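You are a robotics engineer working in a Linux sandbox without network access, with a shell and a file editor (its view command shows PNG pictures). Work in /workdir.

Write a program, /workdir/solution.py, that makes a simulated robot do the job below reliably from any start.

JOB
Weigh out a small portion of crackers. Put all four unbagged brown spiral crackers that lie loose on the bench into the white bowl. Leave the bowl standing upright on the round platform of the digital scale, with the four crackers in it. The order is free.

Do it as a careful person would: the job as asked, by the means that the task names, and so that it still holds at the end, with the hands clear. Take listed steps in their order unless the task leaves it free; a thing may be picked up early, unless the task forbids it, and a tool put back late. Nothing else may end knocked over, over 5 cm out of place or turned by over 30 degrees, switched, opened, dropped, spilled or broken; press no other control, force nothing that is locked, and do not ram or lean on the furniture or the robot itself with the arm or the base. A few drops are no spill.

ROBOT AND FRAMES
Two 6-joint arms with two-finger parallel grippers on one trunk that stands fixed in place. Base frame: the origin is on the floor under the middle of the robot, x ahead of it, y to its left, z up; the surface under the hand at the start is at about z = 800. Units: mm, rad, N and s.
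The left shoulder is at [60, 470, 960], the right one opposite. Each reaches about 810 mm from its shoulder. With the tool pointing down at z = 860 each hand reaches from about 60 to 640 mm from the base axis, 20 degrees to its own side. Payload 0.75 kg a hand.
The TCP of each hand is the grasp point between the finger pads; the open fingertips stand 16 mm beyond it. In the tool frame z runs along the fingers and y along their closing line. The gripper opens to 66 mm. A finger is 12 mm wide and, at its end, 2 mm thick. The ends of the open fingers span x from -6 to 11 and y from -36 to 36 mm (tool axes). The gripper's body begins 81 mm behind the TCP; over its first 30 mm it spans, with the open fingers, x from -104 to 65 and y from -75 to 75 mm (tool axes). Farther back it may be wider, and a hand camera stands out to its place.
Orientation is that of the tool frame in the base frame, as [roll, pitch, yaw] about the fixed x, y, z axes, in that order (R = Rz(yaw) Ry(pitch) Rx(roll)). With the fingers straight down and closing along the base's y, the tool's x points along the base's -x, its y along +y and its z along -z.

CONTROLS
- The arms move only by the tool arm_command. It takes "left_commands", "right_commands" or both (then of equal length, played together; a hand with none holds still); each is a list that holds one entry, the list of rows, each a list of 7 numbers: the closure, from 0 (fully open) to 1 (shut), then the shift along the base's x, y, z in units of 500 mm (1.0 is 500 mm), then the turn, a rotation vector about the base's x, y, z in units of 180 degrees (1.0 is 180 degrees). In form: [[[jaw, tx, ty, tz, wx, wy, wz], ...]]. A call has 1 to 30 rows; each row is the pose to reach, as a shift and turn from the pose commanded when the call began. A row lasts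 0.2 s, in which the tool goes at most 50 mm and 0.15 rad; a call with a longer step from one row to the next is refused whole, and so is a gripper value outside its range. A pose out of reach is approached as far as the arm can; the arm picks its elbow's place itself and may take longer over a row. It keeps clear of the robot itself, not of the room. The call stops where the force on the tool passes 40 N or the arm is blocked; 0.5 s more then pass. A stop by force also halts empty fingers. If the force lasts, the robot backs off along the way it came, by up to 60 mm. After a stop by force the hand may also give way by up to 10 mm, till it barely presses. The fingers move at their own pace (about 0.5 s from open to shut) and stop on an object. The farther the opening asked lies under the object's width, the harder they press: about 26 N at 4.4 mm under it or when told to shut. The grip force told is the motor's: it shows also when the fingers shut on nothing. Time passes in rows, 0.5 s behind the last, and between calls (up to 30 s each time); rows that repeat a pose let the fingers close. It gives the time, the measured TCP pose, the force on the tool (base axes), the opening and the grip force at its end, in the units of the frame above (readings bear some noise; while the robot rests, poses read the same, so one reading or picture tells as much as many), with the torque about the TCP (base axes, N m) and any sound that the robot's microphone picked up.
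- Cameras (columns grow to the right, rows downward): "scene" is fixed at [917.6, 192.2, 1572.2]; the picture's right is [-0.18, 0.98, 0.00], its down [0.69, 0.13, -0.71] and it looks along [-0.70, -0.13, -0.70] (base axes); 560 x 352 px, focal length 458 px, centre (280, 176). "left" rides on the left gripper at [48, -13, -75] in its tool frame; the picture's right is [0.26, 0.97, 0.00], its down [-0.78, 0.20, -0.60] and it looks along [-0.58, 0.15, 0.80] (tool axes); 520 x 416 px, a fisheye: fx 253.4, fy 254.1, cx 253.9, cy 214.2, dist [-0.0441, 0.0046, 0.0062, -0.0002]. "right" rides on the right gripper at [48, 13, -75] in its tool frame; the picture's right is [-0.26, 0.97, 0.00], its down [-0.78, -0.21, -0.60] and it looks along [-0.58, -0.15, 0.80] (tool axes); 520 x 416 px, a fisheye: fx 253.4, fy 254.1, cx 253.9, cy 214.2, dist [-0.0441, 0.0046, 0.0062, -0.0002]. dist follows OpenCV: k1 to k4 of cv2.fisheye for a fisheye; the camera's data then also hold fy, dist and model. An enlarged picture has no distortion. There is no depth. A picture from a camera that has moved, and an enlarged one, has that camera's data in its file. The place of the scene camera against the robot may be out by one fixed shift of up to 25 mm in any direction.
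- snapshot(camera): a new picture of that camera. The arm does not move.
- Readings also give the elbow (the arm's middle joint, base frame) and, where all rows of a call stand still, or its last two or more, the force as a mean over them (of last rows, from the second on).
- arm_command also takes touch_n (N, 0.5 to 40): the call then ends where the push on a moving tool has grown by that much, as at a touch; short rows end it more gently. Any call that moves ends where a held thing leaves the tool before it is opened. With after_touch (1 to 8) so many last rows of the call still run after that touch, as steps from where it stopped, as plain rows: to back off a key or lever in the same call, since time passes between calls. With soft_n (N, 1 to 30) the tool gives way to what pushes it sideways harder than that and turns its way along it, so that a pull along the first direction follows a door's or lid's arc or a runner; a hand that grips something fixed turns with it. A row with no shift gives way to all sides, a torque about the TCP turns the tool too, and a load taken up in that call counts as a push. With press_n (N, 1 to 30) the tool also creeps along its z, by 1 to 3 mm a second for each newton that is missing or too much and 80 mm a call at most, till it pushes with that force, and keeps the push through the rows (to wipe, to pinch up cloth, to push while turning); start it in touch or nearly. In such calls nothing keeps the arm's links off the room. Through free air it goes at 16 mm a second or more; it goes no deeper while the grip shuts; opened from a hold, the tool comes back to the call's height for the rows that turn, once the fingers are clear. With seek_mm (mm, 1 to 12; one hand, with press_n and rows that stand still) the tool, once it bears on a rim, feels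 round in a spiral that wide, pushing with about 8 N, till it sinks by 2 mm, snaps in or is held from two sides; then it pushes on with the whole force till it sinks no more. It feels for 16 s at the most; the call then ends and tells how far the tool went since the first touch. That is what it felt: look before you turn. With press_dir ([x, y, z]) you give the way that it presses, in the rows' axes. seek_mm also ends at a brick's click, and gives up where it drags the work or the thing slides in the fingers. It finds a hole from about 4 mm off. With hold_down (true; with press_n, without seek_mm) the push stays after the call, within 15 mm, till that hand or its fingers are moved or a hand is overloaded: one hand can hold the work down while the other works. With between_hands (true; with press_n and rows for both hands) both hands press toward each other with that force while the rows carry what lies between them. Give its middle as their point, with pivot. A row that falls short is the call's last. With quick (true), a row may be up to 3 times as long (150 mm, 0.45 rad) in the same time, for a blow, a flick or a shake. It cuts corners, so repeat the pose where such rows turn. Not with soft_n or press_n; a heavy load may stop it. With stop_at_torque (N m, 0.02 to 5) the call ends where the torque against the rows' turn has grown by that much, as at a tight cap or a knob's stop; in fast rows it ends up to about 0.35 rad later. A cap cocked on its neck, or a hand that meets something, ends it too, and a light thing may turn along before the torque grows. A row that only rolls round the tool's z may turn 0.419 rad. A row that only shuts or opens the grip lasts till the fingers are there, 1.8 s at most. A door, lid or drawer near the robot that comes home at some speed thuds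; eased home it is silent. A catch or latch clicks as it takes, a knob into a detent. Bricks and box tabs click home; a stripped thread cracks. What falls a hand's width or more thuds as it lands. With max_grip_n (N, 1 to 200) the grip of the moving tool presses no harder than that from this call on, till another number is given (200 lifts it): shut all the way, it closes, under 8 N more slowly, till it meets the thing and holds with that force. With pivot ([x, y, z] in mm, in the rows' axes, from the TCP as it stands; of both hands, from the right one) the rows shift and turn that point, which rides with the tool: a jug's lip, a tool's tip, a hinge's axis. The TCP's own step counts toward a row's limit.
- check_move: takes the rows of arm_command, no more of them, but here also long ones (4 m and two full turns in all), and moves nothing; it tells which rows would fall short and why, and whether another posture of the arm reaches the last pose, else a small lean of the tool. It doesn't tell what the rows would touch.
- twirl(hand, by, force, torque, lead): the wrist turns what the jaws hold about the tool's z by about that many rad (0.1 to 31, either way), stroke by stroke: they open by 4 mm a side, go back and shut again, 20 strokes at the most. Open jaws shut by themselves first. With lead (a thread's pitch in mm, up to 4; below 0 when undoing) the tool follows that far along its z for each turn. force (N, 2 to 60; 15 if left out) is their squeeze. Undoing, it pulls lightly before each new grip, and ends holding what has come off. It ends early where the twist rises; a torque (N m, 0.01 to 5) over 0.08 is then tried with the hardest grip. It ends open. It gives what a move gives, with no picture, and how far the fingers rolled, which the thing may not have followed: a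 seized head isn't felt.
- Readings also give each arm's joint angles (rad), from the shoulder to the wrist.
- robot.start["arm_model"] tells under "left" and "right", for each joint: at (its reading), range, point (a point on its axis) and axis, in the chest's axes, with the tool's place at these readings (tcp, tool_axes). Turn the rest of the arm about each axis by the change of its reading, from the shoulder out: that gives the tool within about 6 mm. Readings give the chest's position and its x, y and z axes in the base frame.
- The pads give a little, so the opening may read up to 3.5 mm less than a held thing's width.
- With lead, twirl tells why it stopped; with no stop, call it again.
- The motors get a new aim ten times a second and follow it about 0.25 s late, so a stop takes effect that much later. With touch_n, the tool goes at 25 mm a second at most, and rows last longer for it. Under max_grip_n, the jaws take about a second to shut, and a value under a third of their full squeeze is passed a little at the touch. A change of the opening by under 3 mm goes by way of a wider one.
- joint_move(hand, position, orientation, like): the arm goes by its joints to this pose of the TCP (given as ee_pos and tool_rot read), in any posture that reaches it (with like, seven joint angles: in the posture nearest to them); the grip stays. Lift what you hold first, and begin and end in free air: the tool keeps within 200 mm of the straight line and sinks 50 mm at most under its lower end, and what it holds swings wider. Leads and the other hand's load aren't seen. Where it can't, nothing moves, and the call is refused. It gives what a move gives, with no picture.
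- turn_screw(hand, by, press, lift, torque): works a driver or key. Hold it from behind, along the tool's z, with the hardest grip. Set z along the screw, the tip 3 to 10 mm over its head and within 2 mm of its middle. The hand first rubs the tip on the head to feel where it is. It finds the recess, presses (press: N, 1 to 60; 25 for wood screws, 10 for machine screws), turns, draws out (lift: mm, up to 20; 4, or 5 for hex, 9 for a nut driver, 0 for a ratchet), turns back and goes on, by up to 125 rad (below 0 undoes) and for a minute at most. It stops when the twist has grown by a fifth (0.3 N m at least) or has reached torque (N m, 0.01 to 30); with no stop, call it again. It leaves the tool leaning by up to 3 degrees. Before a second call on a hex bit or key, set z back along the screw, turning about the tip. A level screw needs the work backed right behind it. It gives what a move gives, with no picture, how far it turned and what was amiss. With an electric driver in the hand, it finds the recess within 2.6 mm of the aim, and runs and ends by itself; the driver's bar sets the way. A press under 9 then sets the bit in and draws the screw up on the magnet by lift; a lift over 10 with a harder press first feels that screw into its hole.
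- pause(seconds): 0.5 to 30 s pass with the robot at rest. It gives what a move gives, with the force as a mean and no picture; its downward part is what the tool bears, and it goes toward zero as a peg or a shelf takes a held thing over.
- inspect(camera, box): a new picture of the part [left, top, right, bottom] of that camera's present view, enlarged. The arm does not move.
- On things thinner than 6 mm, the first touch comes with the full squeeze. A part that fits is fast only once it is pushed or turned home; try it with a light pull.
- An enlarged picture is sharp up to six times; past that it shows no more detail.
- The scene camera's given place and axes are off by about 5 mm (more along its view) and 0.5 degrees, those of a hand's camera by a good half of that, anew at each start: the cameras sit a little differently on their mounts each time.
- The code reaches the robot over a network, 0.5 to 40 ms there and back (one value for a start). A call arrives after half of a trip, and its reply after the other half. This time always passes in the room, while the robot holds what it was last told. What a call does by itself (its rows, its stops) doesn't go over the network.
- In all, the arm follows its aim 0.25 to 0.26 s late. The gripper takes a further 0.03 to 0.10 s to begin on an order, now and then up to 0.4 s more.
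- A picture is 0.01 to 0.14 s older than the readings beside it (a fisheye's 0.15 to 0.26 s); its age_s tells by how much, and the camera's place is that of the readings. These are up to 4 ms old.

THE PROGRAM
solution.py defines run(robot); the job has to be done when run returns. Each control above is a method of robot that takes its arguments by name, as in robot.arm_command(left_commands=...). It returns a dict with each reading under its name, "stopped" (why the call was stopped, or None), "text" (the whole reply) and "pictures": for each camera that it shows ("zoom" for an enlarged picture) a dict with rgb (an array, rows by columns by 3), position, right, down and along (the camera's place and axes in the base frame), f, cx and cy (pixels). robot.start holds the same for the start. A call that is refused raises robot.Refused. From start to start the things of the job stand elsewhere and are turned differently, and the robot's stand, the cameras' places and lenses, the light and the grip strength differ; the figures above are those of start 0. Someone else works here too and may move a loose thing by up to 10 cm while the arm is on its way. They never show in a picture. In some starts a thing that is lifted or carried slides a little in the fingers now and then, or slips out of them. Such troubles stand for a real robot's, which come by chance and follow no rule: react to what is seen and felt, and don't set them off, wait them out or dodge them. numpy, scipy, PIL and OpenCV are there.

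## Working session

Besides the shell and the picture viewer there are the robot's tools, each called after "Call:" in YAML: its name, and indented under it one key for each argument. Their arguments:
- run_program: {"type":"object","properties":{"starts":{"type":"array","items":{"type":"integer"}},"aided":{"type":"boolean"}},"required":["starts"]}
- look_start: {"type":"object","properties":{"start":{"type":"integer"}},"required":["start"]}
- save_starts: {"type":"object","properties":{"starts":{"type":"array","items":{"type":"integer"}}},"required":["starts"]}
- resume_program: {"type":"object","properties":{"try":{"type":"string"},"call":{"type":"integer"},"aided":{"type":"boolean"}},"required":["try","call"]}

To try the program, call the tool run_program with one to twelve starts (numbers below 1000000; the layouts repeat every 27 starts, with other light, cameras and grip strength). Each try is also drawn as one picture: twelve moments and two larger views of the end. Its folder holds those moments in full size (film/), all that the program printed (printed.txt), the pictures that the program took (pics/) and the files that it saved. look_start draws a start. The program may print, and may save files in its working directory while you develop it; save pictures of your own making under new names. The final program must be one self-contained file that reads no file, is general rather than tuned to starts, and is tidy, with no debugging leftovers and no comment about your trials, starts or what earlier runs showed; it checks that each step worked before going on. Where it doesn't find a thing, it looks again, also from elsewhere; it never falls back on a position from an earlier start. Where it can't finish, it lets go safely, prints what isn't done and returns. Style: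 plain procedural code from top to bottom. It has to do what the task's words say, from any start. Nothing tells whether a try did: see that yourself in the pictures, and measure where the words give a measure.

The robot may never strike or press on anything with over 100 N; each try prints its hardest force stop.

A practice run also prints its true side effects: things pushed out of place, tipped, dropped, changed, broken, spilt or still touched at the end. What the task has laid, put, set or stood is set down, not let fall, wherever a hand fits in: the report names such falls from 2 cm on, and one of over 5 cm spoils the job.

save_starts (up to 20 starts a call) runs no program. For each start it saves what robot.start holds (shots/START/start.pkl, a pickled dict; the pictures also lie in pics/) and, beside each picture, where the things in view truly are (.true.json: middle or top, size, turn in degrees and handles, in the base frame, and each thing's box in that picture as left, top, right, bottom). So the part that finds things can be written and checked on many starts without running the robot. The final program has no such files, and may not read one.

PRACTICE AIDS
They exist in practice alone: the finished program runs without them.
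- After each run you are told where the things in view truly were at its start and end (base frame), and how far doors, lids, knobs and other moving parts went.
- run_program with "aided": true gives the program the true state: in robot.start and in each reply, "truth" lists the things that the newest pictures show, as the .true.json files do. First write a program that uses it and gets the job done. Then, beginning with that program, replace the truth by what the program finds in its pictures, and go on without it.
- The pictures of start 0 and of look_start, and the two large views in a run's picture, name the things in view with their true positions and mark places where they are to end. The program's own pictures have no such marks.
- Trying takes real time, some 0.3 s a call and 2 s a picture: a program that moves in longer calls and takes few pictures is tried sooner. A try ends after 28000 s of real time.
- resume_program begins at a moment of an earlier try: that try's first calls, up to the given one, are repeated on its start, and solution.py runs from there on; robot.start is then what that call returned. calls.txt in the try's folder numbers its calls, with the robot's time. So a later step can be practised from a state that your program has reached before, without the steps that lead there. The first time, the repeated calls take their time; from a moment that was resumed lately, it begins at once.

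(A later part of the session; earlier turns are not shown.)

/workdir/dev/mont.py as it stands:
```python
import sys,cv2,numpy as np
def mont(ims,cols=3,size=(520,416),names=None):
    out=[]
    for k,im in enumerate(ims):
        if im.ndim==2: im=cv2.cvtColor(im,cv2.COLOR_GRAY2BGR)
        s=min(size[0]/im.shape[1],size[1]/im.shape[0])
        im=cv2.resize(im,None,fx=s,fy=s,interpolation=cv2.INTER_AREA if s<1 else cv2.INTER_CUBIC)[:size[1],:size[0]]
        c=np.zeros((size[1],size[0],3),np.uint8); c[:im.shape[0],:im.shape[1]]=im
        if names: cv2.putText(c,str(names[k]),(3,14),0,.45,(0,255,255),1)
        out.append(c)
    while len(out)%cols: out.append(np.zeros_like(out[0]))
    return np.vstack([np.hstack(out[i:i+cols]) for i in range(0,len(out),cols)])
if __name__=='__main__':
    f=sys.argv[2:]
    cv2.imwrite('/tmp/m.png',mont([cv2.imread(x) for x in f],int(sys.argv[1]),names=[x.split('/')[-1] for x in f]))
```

Call:
run_program:
  starts: [132,133,134,135,136,137,138,139,140,141,142,143]

```text
start 132: the program ran to its end; ended at 325 s after 243 calls; force stops 0; side effects: none; picture: runs/048_start132/film.png
truly, at the start (base frame, mm): spiral cracker middle [382.0, -118.0, 802.0], turned 178.0 degrees; weighing bowl middle [343.0, -3.0, 828.0], turned 3.0 degrees; spiral cracker middle [324.0, -206.0, 803.0], turned -117.0 degrees; spiral cracker middle [248.0, -153.0, 803.0], turned 108.0 degrees; spiral cracker middle [248.0, 373.0, 803.0], turned 65.0 degrees; round scale platform middle [430.0, 170.0, 831.0], turned -90.0 degrees; power key middle [330.0, 151.0, 826.0], slid to -0.0 (shut 0.0, open 2.0); tare key middle [330.0, 128.0, 826.0], slid to -0.0 (shut 0.0, open 2.0); digital scale middle [400.0, 170.0,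 814.0], turned -90.0 degrees; see-through lid middle [513.0, -291.0, 806.0], turned -42.0 degrees; bucket lid middle [422.0, -472.0, 981.0], turned -90.0 degrees; round flowered jar middle [419.0, -468.0, 886.0], turned 110.0 degrees; zip bag bundle middle [647.0, -109.0, 806.0], turned -91.0 degrees; zip bag middle [663.0, -111.0, 813.0]; zip bag middle [669.0, -112.0, 813.0]; zip bag middle [672.0, -106.0, 812.0]
truly, at the end (base frame, mm): weighing bowl middle [432.0, 167.0, 864.0], turned 14.0 degrees; spiral cracker middle [426.0, 163.0, 858.0], turned 171.0 degrees; round scale platform middle [431.0, 169.0, 831.0], turned -90.0 degrees; bucket lid middle [422.0, -472.0, 981.0], turned -90.0 degrees; round flowered jar middle [419.0, -468.0, 886.0], turned 110.0 degrees; power key middle [330.0, 151.0, 826.0], slid to -0.0 (shut 0.0, open 2.0); digital scale middle [400.0, 170.0, 814.0], turned -90.0 degrees; tare key middle [330.0, 128.0, 826.0], slid to -0.0 (shut 0.0, open 2.0); see-through lid middle [513.0, -291.0, 806.0], turned -42.0 degrees; cheese stick bag middle [551.0, 434.0, 813.0], turned 132.0 degrees
truly, parts that move: power key slides from 0 (shut) to 2 (open) mm: -0 at the start, -0 to -0 on the way, -0 at the end; tare key slides from 0 (shut) to 2 (open) mm: -0 at the start, -0 to -0 on the way, -0 at the end; tape roll turns from 0 (shut) to 360 (open) degrees: 0 at the start, 0 to 0 on the way, 0 at the end
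Done: the bowl stands on the scale with the four crackers in it.

start 133: the program ran to its end; ended at 285 s after 217 calls; force stops 0; side effects: none; picture: runs/048_start133/film.png
truly, at the start (base frame, mm): spiral cracker middle [450.0, -125.0, 802.0], turned 100.0 degrees; weighing bowl middle [265.0, -74.0, 828.0], turned 4.0 degrees; spiral cracker middle [271.0, -300.0, 803.0], turned 58.0 degrees; spiral cracker middle [295.0, -200.0, 803.0], turned -149.0 degrees; spiral cracker middle [427.0, 239.0, 803.0], turned 2.0 degrees; round scale platform middle [430.0, 120.0, 831.0], turned -90.0 degrees; tare key middle [330.0, 78.0, 826.0], slid to -0.0 (shut 0.0, open 2.0); power key middle [330.0, 101.0, 826.0], slid to -0.0 (shut 0.0, open 2.0); digital scale middle [400.0, 120.0, 814.0], turned -90.0 degrees; bucket lid middle [422.0, -522.0, 981.0], turned -90.0 degrees; see-through lid middle [513.0, -341.0, 806.0], turned -42.0 degrees; round flowered jar middle [419.0, -518.0, 886.0], turned 110.0 degrees
truly, at the end (base frame, mm): weighing bowl middle [424.0, 113.0, 864.0], turned 10.0 degrees; spiral cracker middle [435.0, 98.0, 854.0], turned 33.0 degrees; spiral cracker middle [435.0, 114.0, 853.0], turned -51.0 degrees; round scale platform middle [430.0, 119.0, 831.0], turned -90.0 degrees; bucket lid middle [422.0, -522.0, 981.0], turned -90.0 degrees; round flowered jar middle [419.0, -518.0, 886.0], turned 110.0 degrees; see-through lid middle [513.0, -341.0, 806.0], turned -42.0 degrees; cheese stick bag middle [552.0, 384.0, 813.0], turned 132.0 degrees; power key middle [330.0, 101.0, 826.0], slid to -0.0 (shut 0.0, open 2.0); digital scale middle [400.0, 120.0, 814.0], turned -90.0 degrees; tare key middle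 [330.0, 78.0, 826.0], slid to -0.0 (shut 0.0, open 2.0)
truly, parts that move: tare key slides from 0 (shut) to 2 (open) mm: -0 at the start, -0 to -0 on the way, -0 at the end; power key slides from 0 (shut) to 2 (open) mm: -0 at the start, -0 to -0 on the way, -0 at the end; tape roll turns from 0 (shut) to 360 (open) degrees: 0 at the start, 0 to 0 on the way, 0 at the end
Done: the bowl stands on the scale with the four crackers in it.

start 134: the program ran to its end; ended at 367 s after 276 calls; force stops 0; side effects: none; picture: runs/048_start134/film.png
truly, at the start (base frame, mm): spiral cracker middle [497.0, -149.0, 802.0], turned 11.0 degrees; weighing bowl middle [360.0, -50.0, 828.0], turned -90.0 degrees; spiral cracker middle [322.0, -192.0, 803.0], turned -67.0 degrees; spiral cracker middle [283.0, -336.0, 803.0], turned 144.0 degrees; spiral cracker middle [334.0, 297.0, 803.0], turned -153.0 degrees; round scale platform middle [480.0, 120.0, 831.0], turned -90.0 degrees; power key middle [380.0, 101.0, 826.0], slid to -0.0 (shut 0.0, open 2.0); tare key middle [380.0, 78.0, 826.0], slid to -0.0 (shut 0.0, open 2.0); digital scale middle [450.0, 120.0, 814.0], turned -90.0 degrees; bucket lid middle [472.0, -522.0, 981.0], turned -90.0 degrees; see-through lid middle [563.0, -341.0, 806.0], turned -42.0 degrees; label bowl middle [673.0, 193.0, 822.0], turned -90.0 degrees; snack label middle [677.0, 191.0, 810.0], turned -112.0 degrees; round flowered jar middle [469.0, -518.0, 886.0], turned 110.0 degrees; tape dispenser middle [723.0, 94.0, 822.0], turned -86.0 degrees
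truly, at the end (base frame, mm): spiral cracker middle [484.0, 105.0, 847.0], turned 97.0 degrees; weighing bowl middle [485.0, 114.0, 864.0], turned -78.0 degrees; spiral cracker middle [476.0, 110.0, 852.0], turned 45.0 degrees; spiral cracker middle [471.0, 112.0, 857.0], turned 165.0 degrees; round scale platform middle [481.0, 119.0, 831.0], turned -90.0 degrees; bucket lid middle [472.0, -522.0, 981.0], turned -90.0 degrees; round flowered jar middle [469.0, -518.0, 886.0], turned 110.0 degrees; see-through lid middle [563.0, -341.0, 806.0], turned -42.0 degrees; digital scale middle [450.0, 120.0, 814.0], turned -90.0 degrees
truly, parts that move: power key slides from 0 (shut) to 2 (open) mm: -0 at the start, -0 to -0 on the way, -0 at the end; tare key slides from 0 (shut) to 2 (open) mm: -0 at the start, -0 to -0 on the way, -0 at the end; tape roll turns from 0 (shut) to 360 (open) degrees: 0 at the start, 0 to 0 on the way, 0 at the end
Setback: stopped in row 17 (right hand): the held thing left the tool; the commanded pose is now the measured one
Done: the bowl stands on the scale with the four crackers in it.

start 135: the program ran to its end; ended at 357 s after 273 calls; force stops 0; side effects: none; picture: runs/048_start135/film.png
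truly, at the start (base frame, mm): spiral cracker middle [474.0, -95.0, 802.0], turned -157.0 degrees; weighing bowl middle [335.0, 4.0, 828.0], turned 20.0 degrees; spiral cracker middle [287.0, -144.0, 803.0], turned 173.0 degrees; spiral cracker middle [334.0, -285.0, 803.0], turned -28.0 degrees; spiral cracker middle [412.0, 405.0, 803.0], turned -31.0 degrees; round scale platform middle [480.0, 170.0, 831.0], turned -90.0 degrees; tare key middle [380.0, 128.0, 826.0], slid to -0.0 (shut 0.0, open 2.0); power key middle [380.0, 151.0, 826.0], slid to -0.0 (shut 0.0, open 2.0); digital scale middle [450.0, 170.0, 814.0], turned -90.0 degrees; see-through lid middle [563.0, -291.0, 806.0], turned -42.0 degrees; bucket lid middle [472.0, -472.0, 981.0], turned -90.0 degrees; round flowered jar middle [469.0, -468.0, 886.0], turned 110.0 degrees; label bowl middle [672.0, 243.0, 822.0], turned -90.0 degrees; snack label middle [676.0, 241.0, 810.0], turned -112.0 degrees; zip bag bundle middle [697.0, -109.0, 806.0], turned -91.0 degrees
truly, at the end (base frame, mm): spiral cracker middle [468.0, 159.0, 847.0], turned -101.0 degrees; weighing bowl middle [474.0, 165.0, 864.0], turned 20.0 degrees; spiral cracker middle [468.0, 164.0, 853.0], turned -141.0 degrees; spiral cracker middle [478.0, 164.0, 857.0], turned -20.0 degrees; round scale platform middle [480.0, 169.0, 831.0], turned -90.0 degrees; bucket lid middle [472.0, -472.0, 981.0], turned -90.0 degrees; round flowered jar middle [469.0, -468.0, 886.0], turned 110.0 degrees; digital scale middle [450.0, 170.0, 814.0], turned -90.0 degrees; see-through lid middle [563.0, -291.0, 806.0], turned -42.0 degrees
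truly, parts that move: tare key slides from 0 (shut) to 2 (open) mm: -0 at the start, -0 to -0 on the way, -0 at the end; power key slides from 0 (shut) to 2 (open) mm: -0 at the start, -0 to -0 on the way, -0 at the end; tape roll turns from 0 (shut) to 360 (open) degrees: 0 at the start, 0 to 0 on the way, 0 at the end
Setback: the cracker isn't held across its width
Done: the bowl stands on the scale with the four crackers in it.

start 136: the program ran to its end; ended at 446 s after 322 calls; force stops 0; side effects: none; picture: runs/048_start136/film.png
truly, at the start (base frame, mm): spiral cracker middle [525.0, -125.0, 802.0], turned 176.0 degrees; weighing bowl middle [445.0, 10.0, 828.0], turned -164.0 degrees; spiral cracker middle [392.0, -117.0, 803.0], turned 159.0 degrees; spiral cracker middle [441.0, -199.0, 803.0], turned 43.0 degrees; spiral cracker middle [381.0, 353.0, 803.0], turned 67.0 degrees; round scale platform middle [530.0, 170.0, 831.0], turned -90.0 degrees; tare key middle [430.0, 128.0, 826.0], slid to -0.0 (shut 0.0, open 2.0); power key middle [430.0, 151.0, 826.0], slid to -0.0 (shut 0.0, open 2.0); digital scale middle [500.0, 170.0, 814.0], turned -90.0 degrees; see-through lid middle [613.0, -291.0, 806.0], turned -42.0 degrees; bucket lid middle [522.0, -472.0, 981.0], turned -90.0 degrees; round flowered jar middle [519.0, -468.0, 886.0], turned 110.0 degrees
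truly, at the end (base frame, mm): weighing bowl middle [536.0, 162.0, 864.0], turned -160.0 degrees; spiral cracker middle [535.0, 156.0, 853.0], turned 10.0 degrees; spiral cracker middle [521.0, 180.0, 850.0], turned 58.0 degrees; round scale platform middle [530.0, 169.0, 831.0], turned -90.0 degrees; bucket lid middle [522.0, -472.0, 981.0], turned -90.0 degrees; round flowered jar middle [519.0, -468.0, 886.0], turned 110.0 degrees; power key middle [430.0, 151.0, 826.0], slid to -0.0 (shut 0.0, open 2.0); tare key middle [430.0, 128.0, 826.0], slid to -0.0 (shut 0.0, open 2.0); digital scale middle [500.0, 170.0, 814.0], turned -90.0 degrees
truly, parts that move: tare key slides from 0 (shut) to 2 (open) mm: -0 at the start, -0 to -0 on the way, -0 at the end; power key slides from 0 (shut) to 2 (open) mm: -0 at the start, -0 to -0 on the way, -0 at the end; left stock cupboard door turns from 0 (shut) to 108 (open) degrees: 0 at the start, 0 to 0 on the way, 0 at the end; tape roll turns from 0 (shut) to 360 (open) degrees: 0 at the start, 0 to 0 on the way, 0 at the end
Setback: the cracker isn't held across its width
Setback: the cracker isn't held across its width
Done: the bowl stands on the scale with the four crackers in it.

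start 137: the program ran to its end; ended at 329 s after 255 calls; force stops 0; side effects: none; picture: runs/048_start137/film.png
truly, at the start (base frame, mm): spiral cracker middle [499.0, -81.0, 802.0], turned 158.0 degrees; weighing bowl middle [319.0, 4.0, 828.0], turned 71.0 degrees; spiral cracker middle [305.0, -169.0, 803.0], turned -36.0 degrees; spiral cracker middle [318.0, -259.0, 803.0], turned 76.0 degrees; spiral cracker middle [467.0, 345.0, 803.0], turned -56.0 degrees; round scale platform middle [480.0, 170.0, 831.0], turned -90.0 degrees; tare key middle [380.0, 128.0, 826.0], slid to -0.0 (shut 0.0, open 2.0); power key middle [380.0, 151.0, 826.0], slid to -0.0 (shut 0.0, open 2.0); digital scale middle [450.0, 170.0, 814.0], turned -90.0 degrees; see-through lid middle [563.0, -291.0, 806.0], turned -42.0 degrees; bucket lid middle [472.0, -472.0, 981.0], turned -90.0 degrees; round flowered jar middle [469.0, -468.0, 886.0], turned 110.0 degrees; label bowl middle [672.0, 243.0, 822.0], turned -90.0 degrees; snack label middle [676.0, 241.0, 810.0], turned -112.0 degrees; zip bag bundle middle [697.0, -109.0, 806.0], turned -91.0 degrees
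truly, at the end (base frame, mm): spiral cracker middle [485.0, 152.0, 847.0], turned -91.0 degrees; weighing bowl middle [488.0, 165.0, 864.0], turned 77.0 degrees; spiral cracker middle [478.0, 158.0, 852.0], turned 55.0 degrees; spiral cracker middle [509.0, 176.0, 849.0], turned -48.0 degrees; round scale platform middle [480.0, 169.0, 831.0], turned -90.0 degrees; bucket lid middle [472.0, -472.0, 981.0], turned -90.0 degrees; round flowered jar middle [469.0, -468.0, 886.0], turned 110.0 degrees; power key middle [380.0, 151.0, 826.0], slid to -0.0 (shut 0.0, open 2.0); tare key middle [380.0, 128.0, 826.0], slid to -0.0 (shut 0.0, open 2.0); digital scale middle [450.0, 170.0, 814.0], turned -90.0 degrees; see-through lid middle [563.0, -291.0, 806.0], turned -42.0 degrees
truly, parts that move: tare key slides from 0 (shut) to 2 (open) mm: -0 at the start, -0 to -0 on the way, -0 at the end; power key slides from 0 (shut) to 2 (open) mm: -0 at the start, -0 to -0 on the way, -0 at the end; tape roll turns from 0 (shut) to 360 (open) degrees: 0 at the start, 0 to 0 on the way, 0 at the end
Done: the bowl stands on the scale with the four crackers in it.

start 138: the program ran to its end; ended at 328 s after 250 calls; force stops 0; side effects: none; picture: runs/048_start138/film.png
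truly, at the start (base frame, mm): spiral cracker middle [440.0, -279.0, 802.0], turned -50.0 degrees; weighing bowl middle [330.0, -148.0, 828.0], turned 176.0 degrees; spiral cracker middle [274.0, -313.0, 803.0], turned -21.0 degrees; spiral cracker middle [404.0, -429.0, 803.0], turned 60.0 degrees; spiral cracker middle [387.0, 264.0, 803.0], turned 0.0 degrees; round scale platform middle [480.0, 20.0, 831.0], turned -90.0 degrees; power key middle [380.0, 1.0, 826.0], slid to -0.0 (shut 0.0, open 2.0); tare key middle [380.0, -22.0, 826.0], slid to -0.0 (shut 0.0, open 2.0); digital scale middle [450.0, 20.0, 814.0], turned -90.0 degrees; bucket lid middle [472.0, -622.0, 981.0], turned -90.0 degrees; see-through lid middle [563.0, -441.0, 806.0], turned -42.0 degrees; round flowered jar middle [469.0, -618.0, 886.0], turned 110.0 degrees; cracker crumb middle [645.0, -376.0, 803.0], turned -90.0 degrees; zip bag bundle middle [697.0, -259.0, 806.0], turned -91.0 degrees; label bowl middle [673.0, 93.0, 822.0], turned -90.0 degrees
truly, at the end (base frame, mm): spiral cracker middle [486.0, 16.0, 842.0], turned -108.0 degrees; weighing bowl middle [486.0, 20.0, 864.0], turned 176.0 degrees; spiral cracker middle [490.0, 23.0, 852.0], turned 32.0 degrees; spiral cracker middle [485.0, 23.0, 858.0], turned -22.0 degrees; round scale platform middle [480.0, 21.0, 831.0], turned -90.0 degrees; bucket lid middle [472.0, -622.0, 981.0], turned -90.0 degrees; round flowered jar middle [469.0, -618.0, 886.0], turned 110.0 degrees; see-through lid middle [563.0, -441.0, 806.0], turned -42.0 degrees
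truly, parts that move: power key slides from 0 (shut) to 2 (open) mm: -0 at the start, -0 to -0 on the way, -0 at the end; tare key slides from 0 (shut) to 2 (open) mm: -0 at the start, -0 to -0 on the way, -0 at the end; tape roll turns from 0 (shut) to 360 (open) degrees: 0 at the start, 0 to 0 on the way, 0 at the end
Done: the bowl stands on the scale with the four crackers in it.

start 139: the program ran to its end; ended at 305 s after 234 calls; force stops 0; side effects: none; picture: runs/048_start139/film.png
truly, at the start (base frame, mm): spiral cracker middle [467.0, -99.0, 802.0], turned -127.0 degrees; weighing bowl middle [332.0, -54.0, 828.0], turned 95.0 degrees; spiral cracker middle [314.0, -245.0, 803.0], turned -104.0 degrees; spiral cracker middle [385.0, -175.0, 803.0], turned -173.0 degrees; spiral cracker middle [454.0, 416.0, 803.0], turned 52.0 degrees; round scale platform middle [480.0, 170.0, 831.0], turned -90.0 degrees; power key middle [380.0, 151.0, 826.0], slid to -0.0 (shut 0.0, open 2.0); tare key middle [380.0, 128.0, 826.0], slid to -0.0 (shut 0.0, open 2.0); digital scale middle [450.0, 170.0, 814.0], turned -90.0 degrees; see-through lid middle [563.0, -291.0, 806.0], turned -42.0 degrees; bucket lid middle [472.0, -472.0, 981.0], turned -90.0 degrees; cracker crumb middle [645.0, -226.0, 803.0], turned -90.0 degrees; round flowered jar middle [469.0, -468.0, 886.0], turned 110.0 degrees; snack label middle [665.0, 247.0, 809.0], turned -80.0 degrees; label bowl middle [672.0, 243.0, 822.0], turned -90.0 degrees; snack label middle [676.0, 241.0, 810.0], turned -112.0 degrees
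truly, at the end (base frame, mm): spiral cracker middle [480.0, 164.0, 847.0], turned -68.0 degrees; weighing bowl middle [478.0, 166.0, 864.0], turned 95.0 degrees; spiral cracker middle [474.0, 165.0, 853.0], turned -142.0 degrees; spiral cracker middle [481.0, 168.0, 842.0], turned -114.0 degrees; spiral cracker middle [465.0, 173.0, 855.0], turned -13.0 degrees; round scale platform middle [481.0, 169.0, 831.0], turned -90.0 degrees; bucket lid middle [472.0, -472.0, 981.0], turned -90.0 degrees; round flowered jar middle [469.0, -468.0, 886.0], turned 110.0 degrees; tare key middle [380.0, 128.0, 826.0], slid to -0.0 (shut 0.0, open 2.0); digital scale middle [450.0, 170.0, 814.0], turned -90.0 degrees; see-through lid middle [563.0, -291.0, 806.0], turned -42.0 degrees
truly, parts that move: power key slides from 0 (shut) to 2 (open) mm: -0 at the start, -0 to -0 on the way, -0 at the end; tare key slides from 0 (shut) to 2 (open) mm: -0 at the start, -0 to -0 on the way, -0 at the end
Done: the bowl stands on the scale with the four crackers in it.

start 140: the program ran to its end; ended at 335 s after 258 calls; force stops 0; side effects: none; picture: runs/048_start140/film.png
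truly, at the start (base frame, mm): spiral cracker middle [467.0, -174.0, 802.0], turned 75.0 degrees; weighing bowl middle [425.0, -46.0, 828.0], turned 95.0 degrees; spiral cracker middle [378.0, -204.0, 803.0], turned 94.0 degrees; spiral cracker middle [277.0, -221.0, 803.0], turned 172.0 degrees; spiral cracker middle [431.0, 238.0, 803.0], turned 92.0 degrees; round scale platform middle [480.0, 120.0, 831.0], turned -90.0 degrees; power key middle [380.0, 101.0, 826.0], slid to -0.0 (shut 0.0, open 2.0); tare key middle [380.0, 78.0, 826.0], slid to -0.0 (shut 0.0, open 2.0); digital scale middle [450.0, 120.0, 814.0], turned -90.0 degrees; see-through lid middle [563.0, -341.0, 806.0], turned -42.0 degrees; bucket lid middle [472.0, -522.0, 981.0], turned -90.0 degrees; label bowl middle [672.0, 193.0, 822.0], turned -90.0 degrees; snack label middle [665.0, 197.0, 809.0], turned -80.0 degrees; label backing middle [665.0, 197.0, 809.0], turned -80.0 degrees; label backing middle [664.0, 199.0, 808.0], turned -30.0 degrees; snack label middle [670.0, 185.0, 809.0], turned -65.0 degrees
truly, at the end (base frame, mm): weighing bowl middle [486.0, 121.0, 864.0], turned 103.0 degrees; spiral cracker middle [484.0, 115.0, 847.0], turned 40.0 degrees; spiral cracker middle [484.0, 116.0, 852.0], turned -164.0 degrees; spiral cracker middle [489.0, 114.0, 858.0], turned 135.0 degrees; round scale platform middle [480.0, 119.0, 831.0], turned -90.0 degrees; bucket lid middle [472.0, -522.0, 981.0], turned -90.0 degrees; round flowered jar middle [469.0, -518.0, 886.0], turned 110.0 degrees; see-through lid middle [563.0, -341.0, 806.0], turned -42.0 degrees; power key middle [380.0, 101.0, 826.0], slid to -0.0 (shut 0.0, open 2.0)
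truly, parts that move: power key slides from 0 (shut) to 2 (open) mm: -0 at the start, -0 to -0 on the way, -0 at the end; tare key slides from 0 (shut) to 2 (open) mm: -0 at the start, -0 to -0 on the way, -0 at the end; tape roll turns from 0 (shut) to 360 (open) degrees: 0 at the start, 0 to 0 on the way, 0 at the end
Done: the bowl stands on the scale with the four crackers in it.

start 141: the program ran to its end; ended at 449 s after 339 calls; force stops 0; side effects: none; picture: runs/048_start141/film.png
truly, at the start (base frame, mm): spiral cracker middle [490.0, -3.0, 802.0], turned -116.0 degrees; weighing bowl middle [360.0, 0.0, 828.0], turned -90.0 degrees; spiral cracker middle [266.0, -125.0, 803.0], turned -65.0 degrees; spiral cracker middle [278.0, -218.0, 803.0], turned 53.0 degrees; spiral cracker middle [355.0, 346.0, 803.0], turned -103.0 degrees; round scale platform middle [480.0, 170.0, 831.0], turned -90.0 degrees; power key middle [380.0, 151.0, 826.0], slid to -0.0 (shut 0.0, open 2.0); tare key middle [380.0, 128.0, 826.0], slid to -0.0 (shut 0.0, open 2.0); digital scale middle [450.0, 170.0, 814.0], turned -90.0 degrees; see-through lid middle [563.0, -291.0, 806.0], turned -42.0 degrees; bucket lid middle [472.0, -472.0, 981.0], turned -90.0 degrees; zip bag bundle middle [697.0, -109.0, 806.0], turned -91.0 degrees; label bowl middle [673.0, 243.0, 822.0], turned -90.0 degrees; snack label middle [677.0, 241.0, 810.0], turned -112.0 degrees; round flowered jar middle [469.0, -468.0, 886.0], turned 110.0 degrees; zip bag middle [713.0, -111.0, 813.0]
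truly, at the end (base frame, mm): spiral cracker middle [480.0, 166.0, 848.0], turned -87.0 degrees; weighing bowl middle [483.0, 170.0, 864.0], turned -77.0 degrees; spiral cracker middle [478.0, 171.0, 842.0], turned -143.0 degrees; spiral cracker middle [477.0, 165.0, 852.0], turned 11.0 degrees; spiral cracker middle [476.0, 162.0, 858.0], turned 24.0 degrees; round scale platform middle [480.0, 169.0, 831.0], turned -90.0 degrees; bucket lid middle [472.0, -472.0, 981.0], turned -90.0 degrees; round flowered jar middle [469.0, -468.0, 886.0], turned 110.0 degrees; tare key middle [380.0, 128.0, 826.0], slid to -0.0 (shut 0.0, open 2.0); digital scale middle [450.0, 170.0, 814.0], turned -90.0 degrees; see-through lid middle [563.0, -291.0, 806.0], turned -42.0 degrees
truly, parts that move: power key slides from 0 (shut) to 2 (open) mm: -0 at the start, -0 to -0 on the way, -0 at the end; tare key slides from 0 (shut) to 2 (open) mm: -0 at the start, -0 to -0 on the way, -0 at the end; tape roll turns from 0 (shut) to 360 (open) degrees: 0 at the start, 0 to 0 on the way, 0 at the end
Setback: stopped in row 4 (right hand): the held thing left the tool; the commanded pose is now the measured one
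Done: the bowl stands on the scale with the four crackers in it.

start 142: the program ran to its end; ended at 379 s after 287 calls; force stops 0; side effects: none; picture: runs/048_start142/film.png
truly, at the start (base frame, mm): spiral cracker middle [480.0, -175.0, 802.0], turned 166.0 degrees; weighing bowl middle [339.0, -89.0, 828.0], turned -107.0 degrees; spiral cracker middle [446.0, -236.0, 803.0], turned 8.0 degrees; spiral cracker middle [357.0, -333.0, 803.0], turned 25.0 degrees; spiral cracker middle [308.0, 272.0, 803.0], turned -132.0 degrees; round scale platform middle [480.0, 70.0, 831.0], turned -90.0 degrees; power key middle [380.0, 51.0, 826.0], slid to -0.0 (shut 0.0, open 2.0); tare key middle [380.0, 28.0, 826.0], slid to -0.0 (shut 0.0, open 2.0); digital scale middle [450.0, 70.0, 814.0], turned -90.0 degrees; bucket lid middle [472.0, -572.0, 981.0], turned -90.0 degrees; see-through lid middle [563.0, -391.0, 806.0], turned -42.0 degrees; round flowered jar middle [469.0, -568.0, 886.0], turned 110.0 degrees; cracker crumb middle [645.0, -326.0, 803.0], turned -90.0 degrees
truly, at the end (base frame, mm): spiral cracker middle [487.0, 57.0, 847.0], turned -73.0 degrees; weighing bowl middle [479.0, 67.0, 864.0], turned -104.0 degrees; spiral cracker middle [464.0, 75.0, 848.0], turned 46.0 degrees; spiral cracker middle [465.0, 60.0, 855.0], turned 18.0 degrees; round scale platform middle [480.0, 69.0, 831.0], turned -90.0 degrees; bucket lid middle [472.0, -572.0, 981.0], turned -90.0 degrees; round flowered jar middle [469.0, -568.0, 886.0], turned 110.0 degrees; see-through lid middle [563.0, -391.0, 806.0], turned -42.0 degrees
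truly, parts that move: power key slides from 0 (shut) to 2 (open) mm: -0 at the start, -0 to -0 on the way, -0 at the end; tare key slides from 0 (shut) to 2 (open) mm: -0 at the start, -0 to -0 on the way, -0 at the end; tape roll turns from 0 (shut) to 360 (open) degrees: 0 at the start, 0 to 0 on the way, 0 at the end; right stock cupboard door turns from 0 (shut) to 108 (open) degrees: 0 at the start, 0 to 0 on the way, 0 at the end; left stock cupboard door turns from 0 (shut) to 108 (open) degrees: 0 at the start, 0 to 0 on the way, 0 at the end; second bag cabinet drawer slides from 0 (shut) to 455 (open) mm: 0 at the start, 0 to 0 on the way, 0 at the end
Setback: the cracker isn't held across its width
Done: the bowl stands on the scale with the four crackers in it.

start 143: the program ran to its end; ended at 306 s after 232 calls; force stops 0; side effects: none; picture: runs/048_start143/film.png
truly, at the start (base frame, mm): spiral cracker middle [479.0, -139.0, 802.0], turned -90.0 degrees; weighing bowl middle [373.0, -7.0, 828.0], turned 65.0 degrees; spiral cracker middle [305.0, -162.0, 803.0], turned 108.0 degrees; spiral cracker middle [391.0, -242.0, 803.0], turned 104.0 degrees; spiral cracker middle [322.0, 274.0, 803.0], turned -160.0 degrees; round scale platform middle [480.0, 170.0, 831.0], turned -90.0 degrees; tare key middle [380.0, 128.0, 826.0], slid to -0.0 (shut 0.0, open 2.0); power key middle [380.0, 151.0, 826.0], slid to -0.0 (shut 0.0, open 2.0); digital scale middle [450.0, 170.0, 814.0], turned -90.0 degrees; bucket lid middle [472.0, -472.0, 981.0], turned -90.0 degrees; label bowl middle [673.0, 243.0, 822.0], turned -90.0 degrees; snack label middle [666.0, 247.0, 809.0], turned -80.0 degrees; label backing middle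 [666.0, 247.0, 809.0], turned -80.0 degrees; snack label middle [671.0, 235.0, 809.0], turned -65.0 degrees; snack label middle [677.0, 241.0, 810.0], turned -112.0 degrees; label backing middle [677.0, 241.0, 810.0], turned -112.0 degrees
truly, at the end (base frame, mm): spiral cracker middle [486.0, 148.0, 847.0], turned -90.0 degrees; weighing bowl middle [488.0, 159.0, 864.0], turned 77.0 degrees; spiral cracker middle [485.0, 152.0, 852.0], turned 49.0 degrees; spiral cracker middle [502.0, 161.0, 854.0], turned -149.0 degrees; round scale platform middle [480.0, 169.0, 831.0], turned -90.0 degrees; bucket lid middle [472.0, -472.0, 981.0], turned -90.0 degrees; round flowered jar middle [469.0, -468.0, 886.0], turned 110.0 degrees; power key middle [380.0, 151.0, 826.0], slid to -0.0 (shut 0.0, open 2.0); tare key middle [380.0, 128.0, 826.0], slid to -0.0 (shut 0.0, open 2.0); digital scale middle [450.0, 170.0, 814.0], turned -90.0 degrees; see-through lid middle [563.0, -291.0, 806.0], turned -42.0 degrees
truly, parts that move: tare key slides from 0 (shut) to 2 (open) mm: -0 at the start, -0 to -0 on the way, -0 at the end; power key slides from 0 (shut) to 2 (open) mm: -0 at the start, -0 to -0 on the way, -0 at the end
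Done: the bowl stands on the scale with the four crackers in it.
```

```bash
cd /workdir/dev; ls ../runs/048_start132/pics | tail -26 | tr '\n' ' '; python3 - <<'EOF'
import glob,cv2,json,numpy as np,os
from mont import mont
A=[];B=[];N=[]
for s in range(132,144):
    P=sorted(glob.glob(f'/workdir/runs/048_start{s}/pics/*.png'))
    sc=[p for p in P if 'scene' in p][-1]; hands=[p for p in P if 'scene' not in p]
    A.append(cv2.imread(sc)); B.append(cv2.imread(hands[-9])[0:260,110:430]); N.append(str(s))
cv2.imwrite('/tmp/a.png',mont(A,3,(520,327),N)); cv2.imwrite('/tmp/b.png',mont(B,4,(384,312),N))
EOF
```

```text
228_left.json 228_left.png 244_scene.json 244_scene.png 249_left.json 249_left.png 257_left.json 257_left.png 260_left.json 260_left.png 262_left.json 262_left.png 264_left.json 264_left.png 267_left.json 267_left.png 269_right.json 269_right.png 271_right.json 271_right.png 273_right.json 273_right.png 275_right.json 275_right.png 276_scene.json 276_scene.png 
```

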